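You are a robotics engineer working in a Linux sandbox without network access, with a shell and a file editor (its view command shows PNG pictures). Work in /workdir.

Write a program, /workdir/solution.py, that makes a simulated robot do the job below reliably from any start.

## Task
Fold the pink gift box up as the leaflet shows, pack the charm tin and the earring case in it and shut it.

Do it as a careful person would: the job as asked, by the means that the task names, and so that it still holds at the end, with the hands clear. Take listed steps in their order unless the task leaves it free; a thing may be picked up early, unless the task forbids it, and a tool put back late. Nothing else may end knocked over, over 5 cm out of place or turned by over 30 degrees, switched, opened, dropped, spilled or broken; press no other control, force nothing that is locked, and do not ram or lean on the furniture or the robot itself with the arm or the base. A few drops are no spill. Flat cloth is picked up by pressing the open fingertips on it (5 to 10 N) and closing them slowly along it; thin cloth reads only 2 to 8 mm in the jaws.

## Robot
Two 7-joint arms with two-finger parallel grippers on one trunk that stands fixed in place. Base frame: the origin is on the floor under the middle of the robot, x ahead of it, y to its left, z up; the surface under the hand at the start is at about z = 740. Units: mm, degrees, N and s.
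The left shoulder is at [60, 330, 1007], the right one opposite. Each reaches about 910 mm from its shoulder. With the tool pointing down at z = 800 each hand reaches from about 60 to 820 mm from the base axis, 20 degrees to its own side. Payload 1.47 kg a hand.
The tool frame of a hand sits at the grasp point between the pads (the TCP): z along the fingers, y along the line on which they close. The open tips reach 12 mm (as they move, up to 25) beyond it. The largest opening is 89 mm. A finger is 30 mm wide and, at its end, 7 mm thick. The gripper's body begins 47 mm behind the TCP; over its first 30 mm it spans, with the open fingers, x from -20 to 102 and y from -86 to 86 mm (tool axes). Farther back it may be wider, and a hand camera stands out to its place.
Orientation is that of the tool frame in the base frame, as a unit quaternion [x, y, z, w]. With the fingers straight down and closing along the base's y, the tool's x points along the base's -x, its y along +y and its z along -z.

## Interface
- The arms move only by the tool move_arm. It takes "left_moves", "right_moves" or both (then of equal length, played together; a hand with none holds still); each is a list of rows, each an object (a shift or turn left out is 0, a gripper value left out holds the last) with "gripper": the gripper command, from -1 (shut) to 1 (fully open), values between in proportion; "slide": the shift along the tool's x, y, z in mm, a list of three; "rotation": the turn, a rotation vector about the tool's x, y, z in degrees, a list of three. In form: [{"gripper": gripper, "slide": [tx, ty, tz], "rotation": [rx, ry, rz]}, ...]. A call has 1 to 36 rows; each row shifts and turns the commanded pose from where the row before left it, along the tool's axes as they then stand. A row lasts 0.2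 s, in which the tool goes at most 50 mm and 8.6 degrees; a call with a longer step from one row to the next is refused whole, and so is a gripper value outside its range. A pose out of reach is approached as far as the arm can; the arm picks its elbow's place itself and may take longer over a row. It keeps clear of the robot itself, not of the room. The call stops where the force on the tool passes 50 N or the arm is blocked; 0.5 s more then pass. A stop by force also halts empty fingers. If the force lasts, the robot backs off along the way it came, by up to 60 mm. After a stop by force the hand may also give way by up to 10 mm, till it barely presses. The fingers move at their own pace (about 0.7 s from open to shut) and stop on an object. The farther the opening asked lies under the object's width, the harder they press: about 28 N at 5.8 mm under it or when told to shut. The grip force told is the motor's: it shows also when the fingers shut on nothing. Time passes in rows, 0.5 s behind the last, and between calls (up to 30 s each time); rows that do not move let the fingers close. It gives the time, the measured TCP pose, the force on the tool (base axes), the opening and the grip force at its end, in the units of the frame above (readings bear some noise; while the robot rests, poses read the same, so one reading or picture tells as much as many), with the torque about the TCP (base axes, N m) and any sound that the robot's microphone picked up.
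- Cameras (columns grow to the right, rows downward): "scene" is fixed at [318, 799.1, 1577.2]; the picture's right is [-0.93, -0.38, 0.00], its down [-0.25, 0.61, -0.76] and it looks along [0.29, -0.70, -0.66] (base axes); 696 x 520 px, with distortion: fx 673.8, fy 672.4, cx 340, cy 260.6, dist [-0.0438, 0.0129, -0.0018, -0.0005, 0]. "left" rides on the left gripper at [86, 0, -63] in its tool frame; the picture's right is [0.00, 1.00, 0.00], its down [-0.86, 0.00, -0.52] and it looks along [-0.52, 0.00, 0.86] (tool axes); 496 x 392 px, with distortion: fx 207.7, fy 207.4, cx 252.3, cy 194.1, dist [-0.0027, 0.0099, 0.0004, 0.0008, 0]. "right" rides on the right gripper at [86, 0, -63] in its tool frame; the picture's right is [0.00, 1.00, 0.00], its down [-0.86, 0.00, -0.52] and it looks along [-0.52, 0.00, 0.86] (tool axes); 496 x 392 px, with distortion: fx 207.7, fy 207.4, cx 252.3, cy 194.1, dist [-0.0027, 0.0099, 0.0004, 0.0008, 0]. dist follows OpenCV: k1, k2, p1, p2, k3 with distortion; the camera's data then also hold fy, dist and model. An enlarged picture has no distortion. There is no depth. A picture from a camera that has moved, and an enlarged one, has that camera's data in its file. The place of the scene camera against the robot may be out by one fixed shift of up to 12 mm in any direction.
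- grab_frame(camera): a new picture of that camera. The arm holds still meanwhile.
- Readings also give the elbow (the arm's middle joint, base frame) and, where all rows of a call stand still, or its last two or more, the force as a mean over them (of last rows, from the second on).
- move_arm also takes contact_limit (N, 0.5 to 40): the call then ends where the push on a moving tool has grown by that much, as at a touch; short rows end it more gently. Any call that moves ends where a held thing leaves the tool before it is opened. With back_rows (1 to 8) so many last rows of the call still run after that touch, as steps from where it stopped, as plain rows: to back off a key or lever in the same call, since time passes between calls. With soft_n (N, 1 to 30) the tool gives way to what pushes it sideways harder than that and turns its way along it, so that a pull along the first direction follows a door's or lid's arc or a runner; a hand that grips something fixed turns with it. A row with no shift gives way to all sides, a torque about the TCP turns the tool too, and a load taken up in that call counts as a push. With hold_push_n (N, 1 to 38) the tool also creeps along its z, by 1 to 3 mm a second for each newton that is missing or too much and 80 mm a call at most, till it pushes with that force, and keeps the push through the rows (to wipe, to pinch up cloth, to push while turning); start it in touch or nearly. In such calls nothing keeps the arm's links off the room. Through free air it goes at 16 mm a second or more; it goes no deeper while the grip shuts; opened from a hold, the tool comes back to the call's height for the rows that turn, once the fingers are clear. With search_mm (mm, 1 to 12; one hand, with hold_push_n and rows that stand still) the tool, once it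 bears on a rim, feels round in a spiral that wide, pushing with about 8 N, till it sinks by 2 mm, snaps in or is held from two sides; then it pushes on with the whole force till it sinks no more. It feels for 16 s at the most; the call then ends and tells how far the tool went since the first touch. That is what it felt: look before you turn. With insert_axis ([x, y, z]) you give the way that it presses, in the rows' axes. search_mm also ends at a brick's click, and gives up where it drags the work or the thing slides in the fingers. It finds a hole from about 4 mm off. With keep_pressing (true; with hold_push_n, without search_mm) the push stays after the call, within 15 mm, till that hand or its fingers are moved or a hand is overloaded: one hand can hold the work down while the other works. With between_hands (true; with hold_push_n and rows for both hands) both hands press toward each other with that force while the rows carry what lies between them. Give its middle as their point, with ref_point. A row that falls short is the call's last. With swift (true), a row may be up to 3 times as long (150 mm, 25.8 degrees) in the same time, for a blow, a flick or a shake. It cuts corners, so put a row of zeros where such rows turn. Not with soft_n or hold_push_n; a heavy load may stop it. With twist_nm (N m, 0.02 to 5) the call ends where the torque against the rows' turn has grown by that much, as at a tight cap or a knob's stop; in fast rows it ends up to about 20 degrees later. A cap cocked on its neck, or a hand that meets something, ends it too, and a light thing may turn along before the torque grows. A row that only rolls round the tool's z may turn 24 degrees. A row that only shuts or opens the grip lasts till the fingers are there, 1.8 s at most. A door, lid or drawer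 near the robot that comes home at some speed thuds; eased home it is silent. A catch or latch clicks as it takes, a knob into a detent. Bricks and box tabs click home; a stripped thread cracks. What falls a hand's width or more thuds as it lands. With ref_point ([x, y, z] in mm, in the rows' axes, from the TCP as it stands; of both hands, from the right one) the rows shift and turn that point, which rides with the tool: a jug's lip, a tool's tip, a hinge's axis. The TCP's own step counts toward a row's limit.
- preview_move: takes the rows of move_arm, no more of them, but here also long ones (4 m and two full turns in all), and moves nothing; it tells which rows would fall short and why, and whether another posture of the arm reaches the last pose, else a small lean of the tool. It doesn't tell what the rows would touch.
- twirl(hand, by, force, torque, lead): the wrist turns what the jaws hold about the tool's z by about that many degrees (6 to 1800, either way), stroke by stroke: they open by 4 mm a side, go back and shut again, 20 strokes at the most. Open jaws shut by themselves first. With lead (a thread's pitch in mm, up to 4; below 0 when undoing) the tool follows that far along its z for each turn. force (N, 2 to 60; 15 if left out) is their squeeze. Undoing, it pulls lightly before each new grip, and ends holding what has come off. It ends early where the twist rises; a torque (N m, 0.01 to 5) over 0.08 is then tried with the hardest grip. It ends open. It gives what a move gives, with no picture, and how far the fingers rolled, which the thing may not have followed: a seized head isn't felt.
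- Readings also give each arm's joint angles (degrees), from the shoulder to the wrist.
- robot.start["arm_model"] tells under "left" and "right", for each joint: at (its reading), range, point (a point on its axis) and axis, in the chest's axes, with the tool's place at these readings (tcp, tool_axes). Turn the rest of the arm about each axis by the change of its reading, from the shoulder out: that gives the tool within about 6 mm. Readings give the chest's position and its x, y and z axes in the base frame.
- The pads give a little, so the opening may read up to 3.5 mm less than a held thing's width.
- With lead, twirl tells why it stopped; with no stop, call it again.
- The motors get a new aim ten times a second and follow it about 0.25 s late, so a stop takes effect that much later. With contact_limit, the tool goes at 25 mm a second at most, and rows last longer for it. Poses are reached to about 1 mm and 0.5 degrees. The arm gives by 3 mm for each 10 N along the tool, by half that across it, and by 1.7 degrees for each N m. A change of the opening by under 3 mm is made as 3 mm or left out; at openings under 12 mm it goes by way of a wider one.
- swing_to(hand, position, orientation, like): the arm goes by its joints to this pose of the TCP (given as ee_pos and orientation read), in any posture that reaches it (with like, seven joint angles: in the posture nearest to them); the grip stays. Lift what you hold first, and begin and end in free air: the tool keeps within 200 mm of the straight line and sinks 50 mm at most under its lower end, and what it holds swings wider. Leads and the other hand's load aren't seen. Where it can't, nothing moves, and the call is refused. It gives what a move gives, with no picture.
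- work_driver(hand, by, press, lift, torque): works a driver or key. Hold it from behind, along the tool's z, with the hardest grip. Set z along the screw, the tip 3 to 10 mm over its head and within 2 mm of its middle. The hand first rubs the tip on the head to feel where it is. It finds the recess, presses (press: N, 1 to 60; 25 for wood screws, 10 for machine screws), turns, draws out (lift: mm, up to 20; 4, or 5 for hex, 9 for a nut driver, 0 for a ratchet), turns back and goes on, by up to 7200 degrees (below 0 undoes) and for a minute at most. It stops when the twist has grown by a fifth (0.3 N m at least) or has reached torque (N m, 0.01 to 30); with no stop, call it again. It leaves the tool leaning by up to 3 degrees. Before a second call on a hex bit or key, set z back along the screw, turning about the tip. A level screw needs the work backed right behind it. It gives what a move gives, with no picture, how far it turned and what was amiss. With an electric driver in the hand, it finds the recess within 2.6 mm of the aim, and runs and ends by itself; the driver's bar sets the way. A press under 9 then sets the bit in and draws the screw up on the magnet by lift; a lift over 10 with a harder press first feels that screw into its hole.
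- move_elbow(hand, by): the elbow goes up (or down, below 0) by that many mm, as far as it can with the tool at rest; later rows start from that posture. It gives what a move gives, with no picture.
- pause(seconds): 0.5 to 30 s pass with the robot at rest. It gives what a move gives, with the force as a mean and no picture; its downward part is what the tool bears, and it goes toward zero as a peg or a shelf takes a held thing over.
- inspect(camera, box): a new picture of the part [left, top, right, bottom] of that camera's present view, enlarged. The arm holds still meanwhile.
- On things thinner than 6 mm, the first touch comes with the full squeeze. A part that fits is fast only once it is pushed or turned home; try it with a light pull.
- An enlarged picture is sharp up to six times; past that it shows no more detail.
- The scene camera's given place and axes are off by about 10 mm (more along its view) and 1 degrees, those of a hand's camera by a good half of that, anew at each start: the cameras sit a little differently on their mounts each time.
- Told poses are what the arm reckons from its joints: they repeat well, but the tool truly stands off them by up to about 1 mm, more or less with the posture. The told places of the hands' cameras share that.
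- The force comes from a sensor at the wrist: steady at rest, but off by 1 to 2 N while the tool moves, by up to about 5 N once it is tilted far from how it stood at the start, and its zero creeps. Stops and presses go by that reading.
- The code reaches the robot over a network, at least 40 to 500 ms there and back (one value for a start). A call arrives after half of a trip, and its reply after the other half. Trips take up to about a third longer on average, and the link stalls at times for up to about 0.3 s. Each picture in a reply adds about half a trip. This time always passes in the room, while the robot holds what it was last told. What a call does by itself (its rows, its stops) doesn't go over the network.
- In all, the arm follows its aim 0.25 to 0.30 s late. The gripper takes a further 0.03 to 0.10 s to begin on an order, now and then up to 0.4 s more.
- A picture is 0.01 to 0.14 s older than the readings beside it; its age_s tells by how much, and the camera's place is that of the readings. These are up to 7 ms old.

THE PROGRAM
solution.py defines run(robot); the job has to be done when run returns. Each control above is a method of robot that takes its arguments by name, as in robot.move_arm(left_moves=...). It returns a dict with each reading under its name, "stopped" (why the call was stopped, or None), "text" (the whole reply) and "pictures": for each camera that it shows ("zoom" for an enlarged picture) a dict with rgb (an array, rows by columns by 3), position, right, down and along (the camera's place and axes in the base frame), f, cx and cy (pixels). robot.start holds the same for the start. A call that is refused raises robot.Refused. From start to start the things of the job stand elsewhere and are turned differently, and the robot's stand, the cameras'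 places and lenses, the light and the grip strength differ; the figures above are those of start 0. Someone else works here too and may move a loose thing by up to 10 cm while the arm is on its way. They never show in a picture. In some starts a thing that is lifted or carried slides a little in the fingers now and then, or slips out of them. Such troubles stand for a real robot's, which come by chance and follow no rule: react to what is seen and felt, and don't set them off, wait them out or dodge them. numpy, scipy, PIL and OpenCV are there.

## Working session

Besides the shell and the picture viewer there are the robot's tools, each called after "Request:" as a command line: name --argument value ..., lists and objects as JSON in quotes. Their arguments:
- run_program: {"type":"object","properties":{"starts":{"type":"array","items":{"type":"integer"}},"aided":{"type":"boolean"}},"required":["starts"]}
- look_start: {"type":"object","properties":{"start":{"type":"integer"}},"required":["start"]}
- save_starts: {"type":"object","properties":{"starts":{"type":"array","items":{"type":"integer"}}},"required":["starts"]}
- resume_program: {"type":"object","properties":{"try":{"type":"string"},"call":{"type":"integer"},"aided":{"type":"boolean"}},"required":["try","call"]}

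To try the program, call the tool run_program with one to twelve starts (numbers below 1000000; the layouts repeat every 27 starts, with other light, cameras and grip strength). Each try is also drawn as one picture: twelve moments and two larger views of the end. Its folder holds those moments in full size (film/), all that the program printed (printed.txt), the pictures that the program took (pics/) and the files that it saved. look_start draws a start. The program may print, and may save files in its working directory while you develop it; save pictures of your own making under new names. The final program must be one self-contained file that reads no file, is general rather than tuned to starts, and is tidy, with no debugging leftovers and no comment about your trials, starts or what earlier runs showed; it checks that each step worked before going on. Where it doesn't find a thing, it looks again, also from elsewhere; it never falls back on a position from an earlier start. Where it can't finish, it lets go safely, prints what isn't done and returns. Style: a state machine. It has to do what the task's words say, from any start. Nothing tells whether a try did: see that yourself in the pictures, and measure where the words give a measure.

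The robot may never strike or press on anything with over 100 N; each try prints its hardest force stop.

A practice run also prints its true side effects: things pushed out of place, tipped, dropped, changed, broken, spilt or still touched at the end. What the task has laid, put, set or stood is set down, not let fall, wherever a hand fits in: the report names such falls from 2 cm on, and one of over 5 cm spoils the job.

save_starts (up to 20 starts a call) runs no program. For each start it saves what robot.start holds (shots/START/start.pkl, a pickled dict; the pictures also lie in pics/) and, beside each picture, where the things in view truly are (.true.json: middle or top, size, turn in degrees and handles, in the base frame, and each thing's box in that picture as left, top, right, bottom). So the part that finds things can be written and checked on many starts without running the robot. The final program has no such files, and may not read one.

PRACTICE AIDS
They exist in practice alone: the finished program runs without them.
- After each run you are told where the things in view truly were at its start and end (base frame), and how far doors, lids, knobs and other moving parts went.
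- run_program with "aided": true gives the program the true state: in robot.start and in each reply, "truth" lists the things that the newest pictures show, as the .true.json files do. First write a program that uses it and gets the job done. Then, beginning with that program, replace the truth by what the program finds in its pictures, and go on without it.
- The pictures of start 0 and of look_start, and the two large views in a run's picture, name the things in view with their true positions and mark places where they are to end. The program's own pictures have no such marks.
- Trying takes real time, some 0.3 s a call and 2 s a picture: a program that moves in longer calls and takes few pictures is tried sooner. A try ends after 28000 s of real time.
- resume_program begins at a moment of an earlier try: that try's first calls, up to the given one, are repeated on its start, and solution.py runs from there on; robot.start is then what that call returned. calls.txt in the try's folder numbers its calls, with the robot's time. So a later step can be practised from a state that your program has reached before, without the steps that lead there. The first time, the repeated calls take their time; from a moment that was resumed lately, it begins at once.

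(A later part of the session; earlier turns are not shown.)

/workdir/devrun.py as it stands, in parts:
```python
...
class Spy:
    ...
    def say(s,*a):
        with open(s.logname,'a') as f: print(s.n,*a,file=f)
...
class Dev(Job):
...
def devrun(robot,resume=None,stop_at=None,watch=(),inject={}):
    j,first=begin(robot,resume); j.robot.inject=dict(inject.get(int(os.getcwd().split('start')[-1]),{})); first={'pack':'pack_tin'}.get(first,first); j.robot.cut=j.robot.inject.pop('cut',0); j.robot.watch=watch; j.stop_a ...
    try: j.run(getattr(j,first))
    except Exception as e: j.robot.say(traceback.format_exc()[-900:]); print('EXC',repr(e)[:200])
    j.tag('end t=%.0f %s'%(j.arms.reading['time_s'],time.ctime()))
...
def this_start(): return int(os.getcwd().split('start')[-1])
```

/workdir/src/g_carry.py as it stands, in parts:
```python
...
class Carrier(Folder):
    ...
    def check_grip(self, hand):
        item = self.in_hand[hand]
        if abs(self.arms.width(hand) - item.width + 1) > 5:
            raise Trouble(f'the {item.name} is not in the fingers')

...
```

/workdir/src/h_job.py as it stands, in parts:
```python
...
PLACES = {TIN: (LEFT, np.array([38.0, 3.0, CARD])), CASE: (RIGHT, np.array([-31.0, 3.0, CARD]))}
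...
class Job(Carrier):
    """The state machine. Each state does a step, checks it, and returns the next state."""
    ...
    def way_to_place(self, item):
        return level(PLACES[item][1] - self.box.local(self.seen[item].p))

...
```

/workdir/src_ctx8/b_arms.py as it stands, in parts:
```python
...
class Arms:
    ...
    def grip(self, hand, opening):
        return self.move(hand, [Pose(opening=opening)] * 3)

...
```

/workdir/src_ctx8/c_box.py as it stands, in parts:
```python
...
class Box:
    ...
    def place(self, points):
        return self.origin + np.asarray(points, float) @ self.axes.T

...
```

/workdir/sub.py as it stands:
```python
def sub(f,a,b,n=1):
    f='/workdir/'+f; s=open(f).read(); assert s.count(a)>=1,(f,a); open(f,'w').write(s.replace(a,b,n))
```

```bash
cd /workdir; cat src/h_job.py | tail -n +201; cat src/d_vision.py
```

```text
            return self.place_blank
        self.hold(LEFT, (-48, 20, CARD), -X, (-15, 0), force=20)
        wall, curl = self.box.folds['front wall'], self.box.folds['wall top'] + self.box.folds['inner wall']
        self.reach_front_end()
        if curl < 55:
            self.crease_front_wall()
            self.box = self.box.folded({'front wall': 45})
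            self.bear_on_back_ears()
            self.bend_wall_top()
        else:
            self.bear_on_back_ears()
            self.raise_curled_wall()
        self.box = self.box.folded({'wall top': 35, 'inner wall': 20})
        self.check_back_ears()
        self.box = self.box.folded({'front wall': 50, 'wall top': 40, 'inner wall': 55})
        self.pinch_inner_wall()
        stood_before = wall > 80 and curl > 160
        if self.press_tabs_home() < 2 and not stood_before:
            raise Trouble('the tabs have not clicked into their slots')
        self.box = self.box.folded({**DOUBLE_WALL, 'left side': 90, 'right side': 90})
        self.go(LEFT, self.beside(LEFT))
        self.look(RIGHT)
        self.box, self.locked = self.box.folded(DOUBLE_WALL), DOUBLE_WALL
        return self.fold_wings

    def fold_wings(self):
        for hand in (RIGHT, LEFT):
            if self.box.folds[hand + ' wing'] < 75:
                self.hold_flat(OTHER[hand], 190)
                self.fold_up(hand, hand + ' wing', WING_MIDDLE * Y, 42.6, 176, 90)
        return self.turn_box

    def turn_box(self):
        """Turn the box side-on, where one hand reaches its front and the other its lid."""
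        self.rest(LEFT)
        self.look(RIGHT)
        if not self.box.is_near(self.packing_place, 15, 6):
            self.carry_by_front_wall(self.packing_place.folded(self.box.folds))
            self.look(RIGHT)
        if not self.box.is_near(self.packing_place, 15, 6):
            raise Trouble('the box has not followed the hand')
        return self.fold_flap

    def fold_flap(self):
        """The flap is overbent only a little: its spring against the front wall keeps the lid shut."""
        if self.box.folds['flap'] < 45:
            self.hold(RIGHT, (0, 165, CARD), X, (0, -18), y=200)
            self.fold_up(LEFT, 'flap', 0 * X, 43.4, 120, 60)
        return self.raise_back_wall

    def raise_back_wall(self):
        if self.box.lid_rise() < 22:
            self.hold_front_wall(90)
            self.headroom = OVER_LID
            self.lift_lid_by_flap()
            self.crease_back_wall()
            self.box = self.box.folded({'back wall': 35, 'lid': 6})
            self.look(LEFT, 60, ['back wall', 'lid'])
        if self.box.lid_rise() < 22:
            raise Trouble('the back wall is not up')
        return self.pack_tin

    def way_to_place(self, item):
        return level(PLACES[item][1] - self.box.local(self.seen[item].p))

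    def is_packed(self, item):
        """The item lies flat in its place, clear of where the flap and the wings go down."""
        return (np.abs(self.way_to_place(item)[:2]) < (7, 18)).all() and self.seen[item].misfit < 12

    def carry_in(self, item):
        """Carry an item low over the table to the box, and over the wall to its place."""
        hand, place = PLACES[item]
        self.rest(OTHER[hand])
        self.take(hand, item)
        start, axes = self.seen[item].p, self.box.axes @ downward(X)
        gate = self.box.place((165, 0, 0) if hand == LEFT else (place[0], -140, 0))
        if not self.floor_at(start):
            self.carry_to(hand, start, 14)
            if hand == LEFT:
                self.carry_to(hand, (gate[0], start[1]), 14, axes)
            self.carry_to(hand, gate, 14, axes)
        self.carry_to(hand, self.arms.aim[hand].p, 66)
        self.carry_to(hand, self.box.place(place) - self.offset_in_hand(hand), 66, axes)
        self.set_down(hand)
        seen = find_item(self.view(hand), item, CARD)
        self.look(hand)
        if seen:
            self.seen[item] = seen
        else:
            self.search(item)

    def slide_into_place(self, item):
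        """Hold the box with the right hand; the left one slides the item, leaning clear of the right."""
        self.hold_front_wall(20)
        way = self.way_to_place(item)
        self.slide(LEFT, item, self.box.axes @ way, downward(Y, (0, np.clip(8 + way[1] / 4, 0, 16))))
        self.rest(RIGHT)
        self.look(LEFT)
        self.search(item)

    def pack(self, item):
        for _ in range(3):
            if self.is_packed(item):
                return
            if self.floor_at(self.seen[item].p):
                self.slide_into_place(item)
            else:
                self.carry_in(item)
        if not self.is_packed(item):
            raise Trouble(f'the {item.name} does not lie in its place')

    def pack_tin(self):
        self.pack(TIN)
        return self.pack_case

    def pack_case(self):
        self.pack(CASE)
        return self.check_contents

    def check_contents(self):
        """Look at both items once more, as one may have been shifted while the other went in."""
        for _ in range(3):
            for item in PLACES:
                self.search(item)
            if all(map(self.is_packed, PLACES)):
                return self.shut_lid
            for item in PLACES:
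                self.pack(item)
        raise Trouble('the items do not stay in their places')

    def is_tucked(self):
        return self.box.folds['back wall'] > 75 and self.box.folds['back wall'] + self.box.folds['lid'] > 163

    def shut_lid(self):
        if not self.is_tucked():
            self.hold_front_wall(20)
            self.lower_lid()
            self.tuck_flap()
            self.box = self.box.folded({'back wall': 88, 'lid': 93, 'flap': 87})
            self.rest(RIGHT)
            self.look(LEFT, 0, ['back wall', 'lid'])
        if self.is_tucked():
            self.press_lid_flush()
            self.look(LEFT, 0, ['back wall', 'lid'])
        if not self.is_tucked():
            raise Trouble('the lid has not stayed shut')
        self.rest(LEFT)
        return None

    def recover(self, step):
        """Let go, and find out how the box stands and where any item that was lost lies."""
        lost = [item for item in self.in_hand.values() if item]
        self.let_go()
        if self.folding_place:
            self.find_box([name for name in step.folds if name not in self.locked])
        for item in lost:
            self.search(item)

    def run(self, state):
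        """Step through the states; one that meets trouble is tried again from a safe pose."""
        troubles, upset = Counter(), False
        while state and troubles[state] < MOST_TRIES:
            step = STEPS[state.__name__]
            try:
                if upset:
                    self.recover(step)
                state, upset = state(), False
            except (Trouble, self.robot.Refused) as trouble:
                print(f'Trouble in {step.words}: {trouble}')
                troubles[state] += 1
                upset = True
        if state:
            self.give_up(step)

    def give_up(self, step):
        steps = list(STEPS.values())
        print('Not done:', '; '.join(later.words for later in steps[steps.index(step):]))
        try:
            self.let_go()
        except (Trouble, self.robot.Refused) as trouble:
            print('The hands may not be clear:', trouble)


def run(robot):
    job = Job(robot)
    job.run(job.survey)
# ------------------------------------------------------------------------------------ vision

MAP_CORNER, MAP_SIZE, MAP_STEP = np.array([0.0, -760.0]), (380, 290), 4.0
FAR_LIMIT = 1010.0
PINK, DARK = 0.09, 0.18


class View:
    """A picture in colours relative to the table's, with the camera that took it."""

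    def __init__(self, camera, picture, mount=np.zeros(6)):
        self.camera, self.picture = camera, picture
        self.remount(mount)
        rgb = picture['rgb'].astype(np.float32)
        self.shape = rgb.shape[:2]
        xs, ys = np.meshgrid(np.arange(420, 800, 6.0), np.arange(-480, 450, 6.0))
        seen = self.sample(rgb, self.project(np.stack([xs, ys, xs * 0 + TABLE], -1))).reshape(-1, 3)
        seen = seen[seen[:, 1] > 0]
        low, high = np.percentile(seen[:, 1], [75, 95]) if len(seen) else (0, 0)
        white = np.median(seen[(seen[:, 1] >= low) & (seen[:, 1] <= high)], axis=0) if len(seen) else 255
        self.colour = rgb / np.float32(white)
        red, green, blue = np.moveaxis(self.colour, -1, 0)
        self.pink = red - green
        self.lit = (self.colour.max(axis=-1) > 0.3).astype(np.float32)
        is_pink = (self.pink > PINK * np.maximum(red, 0.6) * 1.5) & (blue < red) & (blue > 0.75 * green)
        self.evidence = np.where(is_pink, 1, -self.lit).astype(np.float32)

    def remount(self, mount):
        """Correct the told camera by a turn (degrees) and a shift in its own axes."""
        told = np.column_stack([self.picture[axis] for axis in ('right', 'down', 'along')])
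        self.axes = told @ Rotation.from_rotvec(np.radians(mount[:3])).as_matrix()
        self.eye = self.picture['position'] + told @ mount[3:]

    def project(self, points):
        """Pixels of points in the base frame; those far out of view land outside the picture."""
        local = (points - self.eye) @ self.axes
        x, y = (np.clip(local[..., i] / np.maximum(local[..., 2], 1), -1.9, 1.9) for i in (0, 1))
        k1, k2, p1, p2, k3 = self.picture.get('dist', (0,) * 5)
        r2 = x * x + y * y
        gain = np.maximum(1 + r2 * (k1 + r2 * (k2 + r2 * k3)), 0.8)
        u = x * gain + 2 * p1 * x * y + p2 * (r2 + 2 * x * x)
        v = y * gain + 2 * p2 * x * y + p1 * (r2 + 2 * y * y)
        f = self.picture['f']
        return np.stack([self.picture['cx'] + f * u, self.picture['cy'] + self.picture.get('fy', f) * v], -1)

    def rays(self, pixels):
        f = self.picture['f']
        lens = np.array([[f, 0, self.picture['cx']], [0, self.picture.get('fy', f), self.picture['cy']], [0, 0, 1]])
        ideal = cv2.undistortPoints(pixels.astype(float), lens, np.array(self.picture.get('dist', (0.0,) * 5)))
        return cv2.convertPointsToHomogeneous(ideal)[:, 0] @ self.axes.T

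    @staticmethod
    def sample(image, pixels):
        return cv2.remap(image, pixels.astype(np.float32), None, cv2.INTER_LINEAR)

    def silhouette(self, polygons):
        mask = np.zeros(self.shape, np.uint8)
        for corners in polygons:
            cv2.fillPoly(mask, [np.round(self.project(corners) * 16).astype(np.int32)], 1, shift=4)
        return mask

    def agreement(self, box):
        """Pink pixels less other pixels within the box's silhouette."""
        mask = self.silhouette(placed for _, placed in box.faces(self.eye).values())
        return self.evidence[mask > 0].sum()


def map_points(height):
    """The points of a grid over the table; rows run along x and columns along y."""
    columns, rows = np.meshgrid(np.arange(MAP_SIZE[0]), np.arange(MAP_SIZE[1]))
    return np.stack([MAP_CORNER[0] + rows * MAP_STEP, MAP_CORNER[1] + columns * MAP_STEP,
                     np.full(rows.shape, TABLE + height)], -1)


def locate(views, box, turns):
    """Shift the box, and turn it by one of `turns`, to where it covers the most pink."""
    grid = map_points(CARD)
    seen = np.clip(sum(view.sample(view.evidence, view.project(grid)) for view in views), -1, 1)
    seen[grid[..., 0] > FAR_LIMIT] = 0
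    half, eye, best = 76, views[0].eye, (-np.inf, box)
    seen = np.pad(seen, half)
    for turn in turns:
        shadow = np.zeros((2 * half + 1,) * 2, np.float32)
        for _, placed in box.moved(turn=turn).faces(eye).values():
            cast = eye + (placed - eye) * ((TABLE + CARD - eye[2]) / (placed[:, 2:] - eye[2]))
            cells = (cast - box.origin)[:, 1::-1] / MAP_STEP + half
            cv2.fillPoly(shadow, [np.round(cells * 16).astype(np.int32)], 1, shift=4)
        _, score, _, (column, row) = cv2.minMaxLoc(cv2.matchTemplate(seen, shadow, cv2.TM_CCORR))
        if score / shadow.sum() > best[0]:
            x, y, _ = grid[row, column]
            best = score / shadow.sum(), box.moved(x - box.x, y - box.y, turn)
    return best[1]


Edges = namedtuple('Edges', 'panel flat pixel normal found')


def find_edges(view, box, reach):
    """Points on the box's silhouette, and where pink ends within `reach` pixels of each."""
    faces = box.faces(view.eye)
    panel, flat, pixel, normal = [], [], [], []
    for index, (corners, placed) in enumerate(faces.values()):
        outline = view.project(placed)
        sense = np.sign(cv2.contourArea(outline.astype(np.float32), oriented=True))
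        for i in range(len(corners)):
            along = outline[i] - outline[i - 1]
            count = int((np.linalg.norm(along) - 3) / 4)
            for part in (np.arange(count) + 1) / (count + 1):
                panel.append(index)
                flat.append(corners[i - 1] + (corners[i] - corners[i - 1]) * part)
                pixel.append(placed[i - 1] + (placed[i] - placed[i - 1]) * part)
                normal.append(sense * unit([along[1], -along[0]]))
    panel, flat, normal = np.array(panel, int), np.reshape(flat, (-1, 3)), np.reshape(normal, (-1, 2))
    pixel = view.project(np.reshape(pixel, (-1, 3)))
    if not len(pixel):
        return Edges(panel, flat, pixel, normal, panel > 0)

    def across(image, offsets, start=pixel):
        return view.sample(image, start[:, None] + normal[:, None] * np.reshape(offsets, (1, -1, 1)))

    covered = view.silhouette(placed for _, placed in faces.values())
    free = ~across(covered, [2.5, 4, 6]).any(axis=1) & across(covered, [-1.5, -3]).all(axis=1)
    steps = np.arange(-reach, reach + 0.1, 0.5)
    inside, outside = across(view.pink, steps - 2), across(view.pink, steps + 2)
    drop = np.where((outside < 0.45 * inside) & (across(view.lit, steps + 4) > 0.9), inside - outside, 0)
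    best = (drop * (1 - 0.3 * np.abs(steps) / reach)).argmax(axis=1)
    edge = pixel + normal * steps[best][:, None]
    near = np.arange(-2.75, 2.8, 0.5)
    for _ in range(2):
        slope = np.maximum(across(view.pink, near - 0.5, edge) - across(view.pink, near + 0.5, edge), 0) ** 2
        edge = edge + normal * (slope @ near / (slope.sum(axis=1) + 1e-9))[:, None]
    found = drop.max(axis=1) > PINK
    keep = free & (found | (across(view.lit, [-3, 4]).min(axis=1) > 0.9))
    return Edges(panel[keep], flat[keep], edge[keep], normal[keep], found[keep])


def edge_errors(view, frames, edges):
    turns, shifts = (np.array(part)[edges.panel] for part in zip(*frames.values()))
    placed = np.einsum('nij,nj->ni', turns.reshape(-1, 3, 3), edges.flat) + shifts.reshape(-1, 3)
    return ((view.project(placed) - edges.pixel) * edges.normal).sum(axis=1)


def fit(views, box, free=(), mounts=None, reaches=(10, 5, 3, 2)):
    """Fit the box's place, the folds named in `free` and any camera `mounts` to the edges seen.

    Gives the box and the share of its visible silhouette that lies on an edge."""
    cameras = sorted({view.camera for view in views}) if mounts is not None else []
    spread = np.array([30.0] * 3 + [8.0] * len(free) + [0.7, 0.7, 0.7, 5, 5, 10] * len(cameras))
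    values = np.concatenate([np.zeros(3 + len(free))] + [mounts[camera] for camera in cameras])

    def apply(values):
        for camera, mount in zip(cameras, values[3 + len(free):].reshape(-1, 6)):
            mounts[camera] = mount.copy()
        for view in views if cameras else ():
            view.remount(mounts[view.camera])
        return box.moved(*values[:3]).folded({n: box.folds[n] + v for n, v in zip(free, values[3:])})

    def errors(values):
        frames = apply(values).frames()
        return np.concatenate([edge_errors(view, frames, seen) for view, seen in zip(views, edges)])

    for reach in reaches:
        edges = [find_edges(view, apply(values), reach) for view in views]
        found = np.concatenate([seen.found for seen in edges])
        for _ in range(3):
            error = errors(values)
            slope = np.array([errors(values + nudge) - error for nudge in np.eye(len(values)) * 0.01]).T / 0.01
            weighted = slope.T * found / (1 + (error / (0.25 * reach)) ** 2) ** 2
            values = values - np.linalg.solve(weighted @ slope + np.diag(spread ** -2),
                                              weighted @ error + values / spread ** 2)
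    on_edge = found & (np.abs(errors(values)) < 1.5)
    return apply(values), on_edge.sum() / max(len(on_edge), 40)


def read_folds(view, box, names):
    """The box with the named folds as suits the picture; where several angles do, those expected."""
    def merit(folds):
        return view.agreement(box.folded(folds)) - 1.5 * sum(abs(folds[n] - box.folds[n]) for n in folds)

    for name in (name for name in PANELS if name in names):
        chain = [n for n in (PANELS[name].parent, name) if n in names]
        step = 5 * len(chain)
        angles = product(*(np.arange((box.folds[n] + 2) % step - 2, 121, step) for n in chain))
        box = box.folded(max((dict(zip(chain, pair)) for pair in angles), key=merit))
    return box


def table_edge(views):
    """The x of the table's near edge, where its even colour first changes toward the robot."""
    xs, ys = np.meshgrid(np.arange(500, 240, -2.0), np.arange(-400, 400, 4.0), indexing='ij')
    changes = []
    for view in views:
        pixels = view.project(np.stack([xs, ys, xs * 0 + TABLE], -1))
        colour = view.sample(view.colour, pixels)
        plain = (view.sample(view.evidence, pixels) < -0.99) & (np.ptp(colour, axis=-1) < 0.25)
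        change = np.abs(np.log((colour[4:] + 0.02) / (colour[:-4] + 0.02))).max(axis=-1)
        changes.append(np.ma.masked_array(change, ~(plain[4:] & plain[:-4])))
    changes = np.ma.concatenate(changes, axis=1)
    change = np.ma.median(changes, axis=1).filled(0) * (changes.count(axis=1) > 25)
    first = np.argmax(change > max(0.4 * change.max(), 0.04))
    if change[first] <= 0.04:
        raise Trouble("the table's edge is not to be seen")
    return xs[first + np.argmax(change[first:first + 5]) + 2, 0]


def purple(red, green, blue):
    return (blue - green > 0.17 * blue + 0.03) & (red > green) & (blue > np.maximum(red, DARK))


def gold(red, green, blue):
    return (green - blue > 0.25 * green + 0.02) & (red > np.maximum(green, DARK))


def teal(red, green, blue):
    return (green - red > 0.25 * green + 0.02) & (blue > np.maximum(red, DARK))


ITEM_HEIGHT = 17.0
Item = namedtuple('Item', 'name length width faces')  # faces: a colour, and how far down the sides it goes
TIN = Item('charm tin', 50, 50, ((purple, 7), (gold, 10)))
CASE = Item('earring case', 70, 46, ((teal, 12),))
Sighting = namedtuple('Sighting', 'p heading misfit')


def find_item(view, item, floor=0):
    """The middle of the item's foot and the heading of its length, or None if it is not in view."""
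    colours = np.moveaxis(cv2.resize(view.colour, None, fx=2, fy=2), -1, 0)
    top, best = TABLE + floor + ITEM_HEIGHT, None
    for has_colour, depth in item.faces:
        mask = cv2.morphologyEx(has_colour(*colours).astype(np.uint8), cv2.MORPH_CLOSE, np.ones((5, 5)))
        for contour in cv2.findContours(mask, cv2.RETR_EXTERNAL, cv2.CHAIN_APPROX_SIMPLE)[0]:
            rays = view.rays(contour / 2 - 0.25)
            if cv2.contourArea(contour) < 240 or rays[:, 2].max() > -0.2:
                continue
            hull = cv2.convexHull(np.float32(view.eye + rays * (top - view.eye[2]) / rays[:, 2:])[:, :2].copy())
            parallax = (view.eye[:2] - hull.mean(axis=0)) * depth / (view.eye[2] - top + depth)
            area, face = cv2.intersectConvexConvex(hull, np.float32(hull - parallax))
            if area <= 0:
                continue
            (x, y), size, heading = cv2.minAreaRect(face)
            misfit = abs(max(size) - item.length) + abs(min(size) - item.width)
            if 250 < x < 850 and abs(y) < 620 and misfit < (best.misfit if best else 25):
                best = Sighting(np.array([x, y, TABLE + floor]), heading + 90 * (size[1] > size[0]), misfit)
    return best


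def find_in_hand(view, item, tool):
    """How far a held item's middle has slid along the tool's x, from where its two ends are seen."""
    has_colour, depth = item.faces[0]
    xs, ys = np.meshgrid(np.arange(-80, 70, 0.5), (-3, 0, 3))
    points = tool.p + np.stack([xs, ys, 0 * xs], -1) @ tool.axes.T
    covered = xs[0, has_colour(*np.moveaxis(view.sample(view.colour, view.project(points)), -1, 0)).all(axis=0)]
    if len(covered) < 20:
        return 0
    x, _, z = (view.eye - tool.p) @ tool.axes
    far, near = (covered[[0, -1]] - x) / z
    drop = (item.length + near * depth) / (far - near)
    return x - far * drop + item.length / 2 if 2 < drop + z < 26 else 0
```

```bash
cd /workdir; cat src/f_fold.py; cat sm sfun.sh; cat t23.py
```

```text
# ----------------------------------------------------------------------------------- folding

FRONT, BACK = -1, 1
ELBOW_BACK = [12, -44, 56, 157, 22, 38, 132]


def outer_face(folds, lengths):
    """The end of a chain of panels hinged to the base, on its outer face, and that face's normal.

    Like all sections here it is given as (distance from the base's middle, height)."""
    point, heading = np.array([HALF_DEPTH, CARD / 2]), 0
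    for fold, length in zip(folds, lengths):
        heading += fold
        point = point + length * cos_sin(heading)
    normal = cos_sin(heading - 90)
    return point + normal * CARD / 2, normal


def finger_axes(lean):
    """In a section, for a hand that leans outward: the way to the inner finger's back, and up it."""
    return np.array([cos_sin(180 - lean), cos_sin(90 - lean)])


def pad_under(point, lean, up):
    """Where the inner pad's tip is when `point` lies on that finger's back, `up` from its tip."""
    return point - (13.3, up) @ finger_axes(lean)


def pad_against(point, normal, lean):
    """Where the inner pad's tip is when that finger's foremost corner pushes on a face."""
    corners = np.array([(0, 0), (TIP_THICKNESS, 0), (13.3, 8.5)]) @ finger_axes(lean)
    height = corners @ normal
    weights = np.exp((height.min() - height) / 1.5)
    touch = weights @ corners / weights.sum()
    return point - touch - normal * (height.min() - touch @ normal)


class Folder(Bench):
    """The hand movements that fold the card. It springs back by half, so each fold is overbent."""

    def __init__(self, robot):
        super().__init__(robot)
        self.unloaded = 0.0

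    def lift_edge(self, hand, hinge, outward, length):
        """Press a fingertip against the edge of a panel that lies flat and raise it by friction."""
        arms, box = self.arms, self.box
        along = np.cross(outward, Z)
        axes = downward(along * np.sign((box.axes @ along)[0]))

        def at(angle, radius, height):
            c, s = cos_sin(angle)
            return box.pose(hinge + outward * (radius * c + TIP_THICKNESS) + Z * (radius * s + height), axes)

        self.go(hand, at(0, length + 5, 30))
        arms.move(hand, [at(0, length + 5, 6)] + STILL * 2, step=12)
        unloaded = arms.force(hand)
        for height in np.arange(-1.5, -7, -1.5):
            arms.move(hand, [at(0, length + 5, height)] + STILL * 2, step=4)
            if (arms.force(hand) - unloaded)[2] > 1:
                break
        for radius in (length - 7, length - 8.5, length - 10):
            push = [at(0, part, height) for part in np.linspace(length + 5, radius, 4)] + STILL * 2
            arc = [at(angle, radius, height + 1) for angle in (1, 3, 6, *range(10, 61, 5))]
            arms.move(hand, push + arc + STILL * 2, step=8)
            raised = (arms.force(hand) - unloaded) @ box.axes @ outward > 2.5
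            arms.move(hand, [at(60, length + 12, 0)])
            if raised:
                return
            arms.move(hand, [at(20, length + 14, 0), at(0, length + 10, 4)])
        raise Trouble("a panel's edge would not lift")

    def sweep(self, hand, hinge, outward, length, top, back):
        """Push a raised panel over to `top` degrees with the fingers' narrow side and ease it back."""
        def at(angle, gap=0):
            c, s = cos_sin(angle)
            if angle <= 90:
                overlap = max(8, 20 - angle / 7.5)
                reach, height = length * c + CARD / 2 * s + 3 + gap, length * s - CARD / 2 * c - overlap
            else:
                reach, height = (length - 8) * c + (CARD / 2 + 3) * s, (length - 8) * s - (CARD / 2 + 3) * c
            tip = hinge + outward * (reach + TIP_HALF_WIDTH - TIP_ROUNDING) + Z * (max(height + CARD / 2, 6) - 4)
            return self.box.pose(tip, downward(outward))

        start = at(15, 8)
        self.arms.move(hand, [start._replace(p=start.p + Z * height) for height in (40, 20, 6, 0)]
                       + [at(15, 4), at(15), at(18), at(21), at(25)]
                       + [at(angle) for angle in np.linspace(30, top, int((top - 30) / 7) + 1)] + STILL)
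        self.arms.move(hand, [at(angle) for angle in np.linspace(top, back, 6)] + [at(back, 8)])

    def sweep_ear(self, hand, end, top):
        """Push an ear round its upright hinge to `top` degrees, ease it back, and leave it."""
        side = SIDE[hand]

        def at(angle, gap=0, radius=42):
            c, s = cos_sin(angle)
            along, normal = np.array([-side * s, end * c, 0]), np.array([side * c, end * s, 0])
            corner = np.array([side * TIP_HALF_WIDTH * np.clip(4 * c, -1, 1), end * 10 * np.clip(4 * s, 0, 1), 0])
            hinge = np.array([side * (HALF_WIDTH + 2), end * EAR_HINGE, 14])
            return self.box.pose(hinge + along * radius + normal * (CARD / 2 + gap) + corner, downward(X * side))

        self.go(hand, at(0, 42))
        self.arms.move(hand, [at(0, 28), at(0, 14)] + [at(angle) for angle in np.linspace(0, top, 20)] + STILL)
        self.arms.move(hand, [at(angle) for angle in np.linspace(top, 125, 5)])

    def stand_sides(self):
        """Push both sides upright at once; folding the ears leaves them leaning outward."""
        def at(hand, x):
            return self.box.pose((SIDE[hand] * x, 0, 28), downward(X * SIDE[hand]))

        for hand in HANDS:
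            self.go(hand, at(hand, 145))
        upright = HALF_WIDTH + CARD / 2 + TIP_HALF_WIDTH
        self.arms.move_both({hand: [at(hand, upright)] + STILL + [at(hand, 135)] for hand in HANDS}, step=15)

    def astride(self, end, x, pad, lean, opening=SHUT):
        """The pose of a hand that leans over the front or back wall, its inner pad's tip at `pad`."""
        if opening is None:  # the outer finger stays on the wall
            opening = (HALF_DEPTH + 1.5 - pad[0]) / cos_sin(lean)[0]
        reach, height = pad - finger_axes(lean)[0] * opening / 2
        return self.box.pose((x, end * reach, height), downward(X, (0, end * lean)), opening)

    def on_inner_wall(self, folds, reach, opening=SHUT, lean=25, x=15):
        """The pose with the inner finger on the inner wall, `reach` from its hinge."""
        pad = pad_against(*outer_face(folds, (WALL, WALL_TOP, reach)), lean)
        return self.astride(FRONT, x, pad, lean, opening)

    def reach_front_end(self):
        """Bring the right hand over the front end, close to the trunk, with its wrist off its limit."""
        self.arms.swing(RIGHT, self.astride(FRONT, 15, np.array([175, 150]), 18), ELBOW_BACK)

    def crease_front_wall(self):
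        """Reach under the front end, which overhangs the table, and push it up and ease it back."""
        def under(angle, up, gap=(0, 0)):
            edge, _ = outer_face((angle, angle / 12, angle / 12), (WALL, WALL_TOP, INNER_WALL))
            lean = 18 + angle / 8
            return self.astride(FRONT, 15, pad_under(edge, lean, up) + gap, lean)

        wall = np.clip(self.box.folds['front wall'], 0, 45)
        self.go(RIGHT, under(wall, 27, (20, 40)))
        if not self.arms.move(RIGHT, [under(wall, 33, (20, 0)), under(wall, 33, (7, 0))], touch=8):
            raise Trouble('the finger has not got under the front end')
        lift = [under(angle, 29 - angle / 8) for angle in np.arange(wall, 56, 5)]
        stand = [self.on_inner_wall((angle, 5, 5), 35) for angle in range(60, 91, 5)]
        self.arms.move(RIGHT, [under(wall, 33, (2, 0))] + lift + stand + STILL)
        self.arms.move(RIGHT, [self.on_inner_wall((angle, 0, 0), 35) for angle in range(80, 29, -10)])

    def bear_on_back_ears(self):
        """Press the back ears down with the open left hand: that holds the box with its sides upright."""
        def at(height, opening):
            return self.box.pose((0, EAR_HINGE, height), downward(Y, (0, 12)), opening)

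        arms = self.arms
        self.go(LEFT, at(OVER_WALLS, WIDE))
        arms.move(LEFT, [at(64, WIDE)] + STILL * 2, step=10)
        self.unloaded = arms.force(LEFT)[2]
        steps = (59, WIDE), (56, 85), (53, 81), (50, 78), (45, 75), (39, 75), (34, 75), (30, 75)
        arms.move(LEFT, [at(*step) for step in steps for _ in range(3)] + STILL * 2, step=10)
        self.check_back_ears()

    def check_back_ears(self):
        if self.arms.force(LEFT)[2] - self.unloaded < 2:
            raise Trouble('the back ears have slipped from under the fingers')

    def bend_wall_top(self):
        """Stand the front wall up and bend its top over the ears.

        The finger first slides toward the hinge, so that its friction holds the box down. It then
        works at the inner wall's very end, where the tabs won't dig into the base."""
        arms, on_wall = self.arms, self.on_inner_wall
        stand = [on_wall((wall, 4, 4), min(46, 60 - wall / 5)) for wall in (35, 45, 55, 65, 75, 83, 90)]
        bend = [on_wall((90, top, 8), 41 - top / 4.6) for top in (8, 18, 30, 40, 52)]
        ease = [on_wall((90, 35, 6), 30), on_wall((90, 20, 3), 31)]
        straddle = [on_wall((90, 20, 3), 31 + 15 * part, 4 + 54 * part, x=15 + 30 * part)
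                    for part in np.linspace(0, 1, 6)]
        arms.move(RIGHT, stand + STILL + bend + STILL + ease + straddle + STILL * 2)
        steps = (35, 6, 47), (48, 8, 46), (58, 10, 45), (65, 14, 45), (70, 20, 45)
        arms.move(RIGHT, [on_wall((90, top, inner), reach, 58, x=TAB) for top, inner, reach in steps] + STILL * 2)

    def raise_curled_wall(self):
        """Straddle a front end that has sprung back curled, and stand it up with the outer finger."""
        def at(reach, height, lean=25):
            return self.astride(FRONT, TAB, (reach, height) + finger_axes(lean)[0] * 80, lean, 80)

        self.go(RIGHT, at(135, 90))
        arc = [at(*outer_face([angle], [WALL - 8])[0]) for angle in (35, 45, 55, 65, 75, 83, 89)]
        self.arms.move(RIGHT, [at(135, 20)] + arc + STILL + [at(HALF_DEPTH + 2, 42, 32)]
                       + [self.on_inner_wall((90, 70, 20), 45, 58, x=TAB)] + STILL * 2, step=6, turn=3)

    def pinch_inner_wall(self):
        """Roll the inner wall down into the box, and pinch it against the front wall."""
        arms, on_wall = self.arms, self.on_inner_wall
        steps = (25, 45, 18), (40, 45, 12), (55, 45.5, 5), (66, 46.5, 0), (74, 48.5, 0)
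        roll = [on_wall((90, 80, inner), reach, None, lean, TAB) for inner, reach, lean in steps for _ in range(4)]
        arms.move(RIGHT, roll + STILL * 2)
        for height, lean in ((8, 0), (7, -3), (10, 6), (7, -3), (10, 8)):
            arms.move(RIGHT, [self.pinching(gap, height, lean) for gap in (26, 20, 15, 10)] + STILL * 5)
            if arms.width(RIGHT) < 14:
                break
        arms.move(RIGHT, [self.pinching(9.4, 9)] + STILL * 2)
        if not 7.5 < arms.width(RIGHT) < 12:
            raise Trouble('the inner wall is not against the front wall')

    def pinching(self, gap, height, lean=0):
        return self.astride(FRONT, TAB, np.array([HALF_DEPTH + 1.5 - gap, height]), lean, gap)._replace(opening=SHUT)

    def press_tabs_home(self):
        """Press on the wall top with the left hand, and end the pinch, so that the tabs go down.

        Tabs that have sprung off their slots are pinched back over them under that load."""
        def press_up_to(force):
            for _ in range(14):
                if arms.force(LEFT)[2] - unloaded < force:
                    arms.shift(LEFT, pressing(LEFT, over.p) * 4)

        arms, before = self.arms, self.arms.clicks
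        over = on_surface(self.box.place((-50, -63, 60)), self.box.axes @ downward(Y, (-20, 6)))
        arms.move(LEFT, [Pose(arms.aim[LEFT].p + Z * 60)])
        self.go(LEFT, over)
        unloaded = arms.force(LEFT)[2]
        press_up_to(26)
        for _ in range(4):
            arms.grip(RIGHT, 16)
            press_up_to(31)
            if arms.clicks - before >= 2:
                break
            arms.grip(RIGHT, SHUT)
        arms.grip(RIGHT, 60)
        arms.move(LEFT, [over])
        return arms.clicks - before

    def hold_front_wall(self, y):
        c, s = cos_sin(25)
        self.hold(RIGHT, (0, -HALF_DEPTH - 6 * c, 48.4 - 6 * s), -Y, (0, -25), force=22, y=y)

    def carry_by_front_wall(self, goal):
        def at(box, height, opening):
            return box.pose((25, -63.2, height), downward(X), 9)._replace(opening=opening)

        self.go(RIGHT, at(self.box, 70, 35))
        if not self.arms.move(RIGHT, [at(self.box, 25, 35)], touch=6):
            raise Trouble('the fingers missed the front wall')
        self.arms.grip(RIGHT, SHUT)
        if self.arms.width(RIGHT) < 5:
            raise Trouble('the fingers missed the front wall')
        self.arms.move(RIGHT, [at(goal, 26, SHUT)] + STILL, step=15, turn=5)
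        self.box = goal
        self.arms.grip(RIGHT, 35)

    def lift_lid_by_flap(self):
        """Pinch the tuck flap and lift the lid by it, so that a finger can get under the lid."""
        def at(wall, lid, flap, opening=SHUT, reach=18):
            point, normal = outer_face((wall, lid, flap), (WALL, LID, reach))
            y, z = point - normal * CARD / 2
            return self.box.pose((0, y, z), downward(X, (0, 90 - wall - lid - flap)), opening)

        arms, flap = self.arms, self.box.folds['flap'] + 6
        self.go(LEFT, at(0, 0, flap, 40, 90))
        arms.move(LEFT, [at(0, 0, flap, 40), at(0, 0, flap, 20), at(0, 0, flap)] + STILL * 3, step=20)
        up = (4, 2, 2), (10, 4, 4), (18, 6, 6), (28, 8, 8), (38, 8, 9), (50, 10, 10)
        back = (50, 10, 10), (38, 6, 9), (28, 4, 8), (20, 2, 7)
        arms.move(LEFT, [at(wall, lid, flap - less) for wall, lid, less in up + back] + STILL)
        arms.move(LEFT, [at(20, 2, flap - 7, 40)] * 3 + [at(20, 2, flap - 7, 40, 75)])

    def on_lid(self, wall, lid, reach, opening=SHUT, lean=42, gap=0):
        point, normal = outer_face((wall, lid), (WALL, reach))
        return self.astride(BACK, 0, pad_against(point + normal * gap, normal, lean), lean, opening)

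    def crease_back_wall(self):
        """Get a finger under the lid's end, push the back wall upright, and ease it back."""
        def under(wall, lid, up, gap=(0, 0)):
            edge, _ = outer_face((wall, lid), (WALL, LID))
            return self.astride(BACK, 0, pad_under(edge, 42, up) + gap, 42)

        arms = self.arms
        arms.move(LEFT, [Pose(arms.aim[LEFT].p + self.box.axes @ Y * 90), under(12, 0, 26, (50, 60)),
                         under(12, 0, 26, (25, 0)), under(12, 0, 26)])
        arms.move(LEFT, [under(*step) for step in ((16, 2, 26), (22, 4, 25), (30, 6, 24), (38, 7, 22))] + STILL
                  + [self.on_lid(wall, 10, 108) for wall in (44, 52, 60, 68, 76, 84, 90)] + STILL)
        arms.move(LEFT, [self.on_lid(wall, 0, 108) for wall in range(85, 39, -9)] + [self.on_lid(40, 0, 108, gap=25)])

    def narrow_side_against(self, point, normal):
        """The pose of the right hand, in front of the box, with its narrow side touching a face."""
        inward, up = finger_axes(25) * (-1, 1)
        y, z = point + TIP_ROUNDING * (normal - up) - (TIP_HALF_WIDTH - TIP_ROUNDING) * inward
        return self.box.pose((0, y, z), downward(-Y, (0, -25)))

    def lower_lid(self):
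        """Stand the back wall up with the left hand, and bend the lid down from astride that wall."""
        wall = min(self.box.lid_rise(), 35)
        self.go(LEFT, self.on_lid(wall - 8, 0, 108, gap=25))
        stand = [self.on_lid(angle, 8, 108) for angle in np.linspace(wall - 12, 90, 9)]
        bend = [self.on_lid(90, *step) for step in ((17, 100), (22, 88), (28, 76), (36, 66), (45, 58))]
        self.arms.move(LEFT, stand + STILL + bend + STILL)
        self.arms.move(LEFT, [self.on_lid(90, 45, 58, opening) for opening in np.linspace(4, 64, 10)] + STILL * 3
                       + [self.on_lid(90, 52, 58, 70), self.on_lid(90, 58, 58, 73), self.on_lid(90, 58, 58, None)]
                       + STILL * 2)

    def tuck_flap(self):
        """Bend the flap in behind the front wall with the right hand while the left shuts the lid."""
        def on_flap(lid, flap, reach, gap=0):
            point, normal = outer_face((90, lid, flap), (WALL, LID, reach))
            return self.narrow_side_against(point + normal * gap, normal)

        def in_front(y, z):
            return self.narrow_side_against(np.array([y, z]), np.array([-1, 0]))

        def on_lid(lid, lean=42):
            return self.on_lid(90, lid, 58, None, lean)

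        arms, self.held = self.arms, None
        arms.move(RIGHT, [in_front(-68, 56), in_front(-68, 64), in_front(-92, 70), in_front(-96, 105),
                          on_flap(57, 57, 30, 14)] + STILL, step=12)
        steps = (57, 57, 30), (60, 70, 30), (62, 85, 30), (64, 98, 28), (66, 110, 26)
        arms.move_both({LEFT: [on_lid(lid) for lid in (59, 62, 64, 66, 68)] + STILL,
                        RIGHT: [on_flap(*step) for step in steps] + STILL})
        arms.move_both({LEFT: [on_lid(72, 38), on_lid(77, 34)] + STILL,
                        RIGHT: [on_flap(70, 110, 22), on_flap(75, 107, 17)] + STILL})
        arms.move(RIGHT, [in_front(-70, 68), in_front(-85, 75)])
        arms.move(LEFT, [on_lid(*step) for step in ((82, 28), (87, 22), (90, 18)) for _ in range(4)])
        away = self.box.axes @ Y
        arms.move(LEFT, [Pose(arms.aim[LEFT].p + away * 4 + Z * 10), Pose(arms.aim[LEFT].p + away * 6 + Z * 60)])

    def press_lid_flush(self):
        def at(height):
            return self.box.pose((0, -35, height), downward(X))

        self.go(LEFT, at(OVER_WALLS + 15))
        self.arms.move(LEFT, [at(WALL + 1)] + STILL * 2, touch=10)
        if self.arms.tip(LEFT)[2] > TABLE + WALL + 8:
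            raise Trouble('the lid does not go down')


#!/bin/bash
# summary of logs
for n in "$@"; do f=logs/$(printf %03d $((10#$n))).txt; echo "--- $n $(head -1 $f)"; grep -E 'TROUBLE|!!|Traceback|Error|end t|stop .*(passed|blocked)' $f | sed 's/true \[[^]]*\]//' | sed -E 's/ (FW|WT|IW|RS|LS|RFE|LFE|RBE|LBE)=(88|89|90|91)\/(89|90|91)//g; s/array//g; s/\[ +/[/g; s/ +/ /g'| cut -c1-210; done
S () 
{ 
    sed -E 's/ (FW|WT|IW|RS|LS|RFE|LFE|RBE|LBE)=(8[5-9]|9[0-4])\/(8[5-9]|9[0-4])//g; s/array//g; s/\[ +/[/g; s/ +/ /g' | cut -c1-${1:-230}
}
# how well are the packed items seen from the look before shutting the lid?
from replay import *
from multiprocessing import Pool
runs=sorted(os.path.basename(r) for r in glob.glob('runs/0[67][15]_*') if int(r.split('start')[1])>200)
def f(run):
    m=calibrate(run); out=[]
    for n in names(run)[-10:]:
        v=load(run,n,m[n.split('_')[1]])
        s=[find_item(v,it,CARD) for it in (TIN,CASE)]
        ins=[x is not None and abs(x.p[0]-510)<90 and abs(x.p[1]+20)<70 for x in s]
        if any(ins): out.append(n[-5:-3].strip('_')[0]+'%d'%((v.eye[2]-740)//100)+':'+'|'.join('%.0f,%.0f m%.0f'%(*x.p[:2],x.misfit) if i else '-' for x,i in zip(s,ins)))
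    return run[-3:],'  '.join(out)
with Pool(2) as p:
    for r in p.map(f,runs): print(*r)
```

```bash
cd /workdir; python - <<'E'
from sub import sub
sub('src/h_job.py','''        return (np.abs(self.way_to_place(item)[:2]) < (7, 18)).all() and self.seen[item].misfit < 12
''','''        slack = WING_HINGE - 4 - abs(PLACES[item][1][0]) - item.length / 2
        return (np.abs(self.way_to_place(item)[:2]) < (slack, 18)).all() and self.seen[item].misfit < 12
''')
E
cat > solution.py <<'E'
exec(open('/workdir/devrun.py').read())
DROPS={0:([(125,3)],[-110]),1:([(108,3)],[-93]),2:([(55,3)],[-70]),3:([(85,3)],[-35]),4:([(65,3)],[-55]),5:([(38,-33)],[-82]),
       6:([(95,3)],[-45]),7:([(75,3)],[-100]),8:([],[-62]),9:([(115,3),(48,3)],[-120,-20]),10:([(140,3)],[-76]),11:([],[])}
def run(robot):
    tin,case=DROPS[this_start()]; todo={TIN:list(tin),CASE:[(-31,y) for y in case]}
    def carry_to(s,hand,point,height,axes=None):
        item=s.in_hand[hand]
        if height==66 and axes is not None and todo[item]:
            at=todo[item].pop(0); Job.carry_to(s,hand,s.box.place((*at,0)),66,axes)
            s.robot.say('   !! DROP',item.name,at); s.arms.grip(hand,WIDE); s.arms.grip(hand,SHUT); s.check_grip(hand)
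        return Job.carry_to(s,hand,point,height,axes)
    Dev.carry_to=carry_to
    devrun(robot)
E
```

```text
(no output)
```

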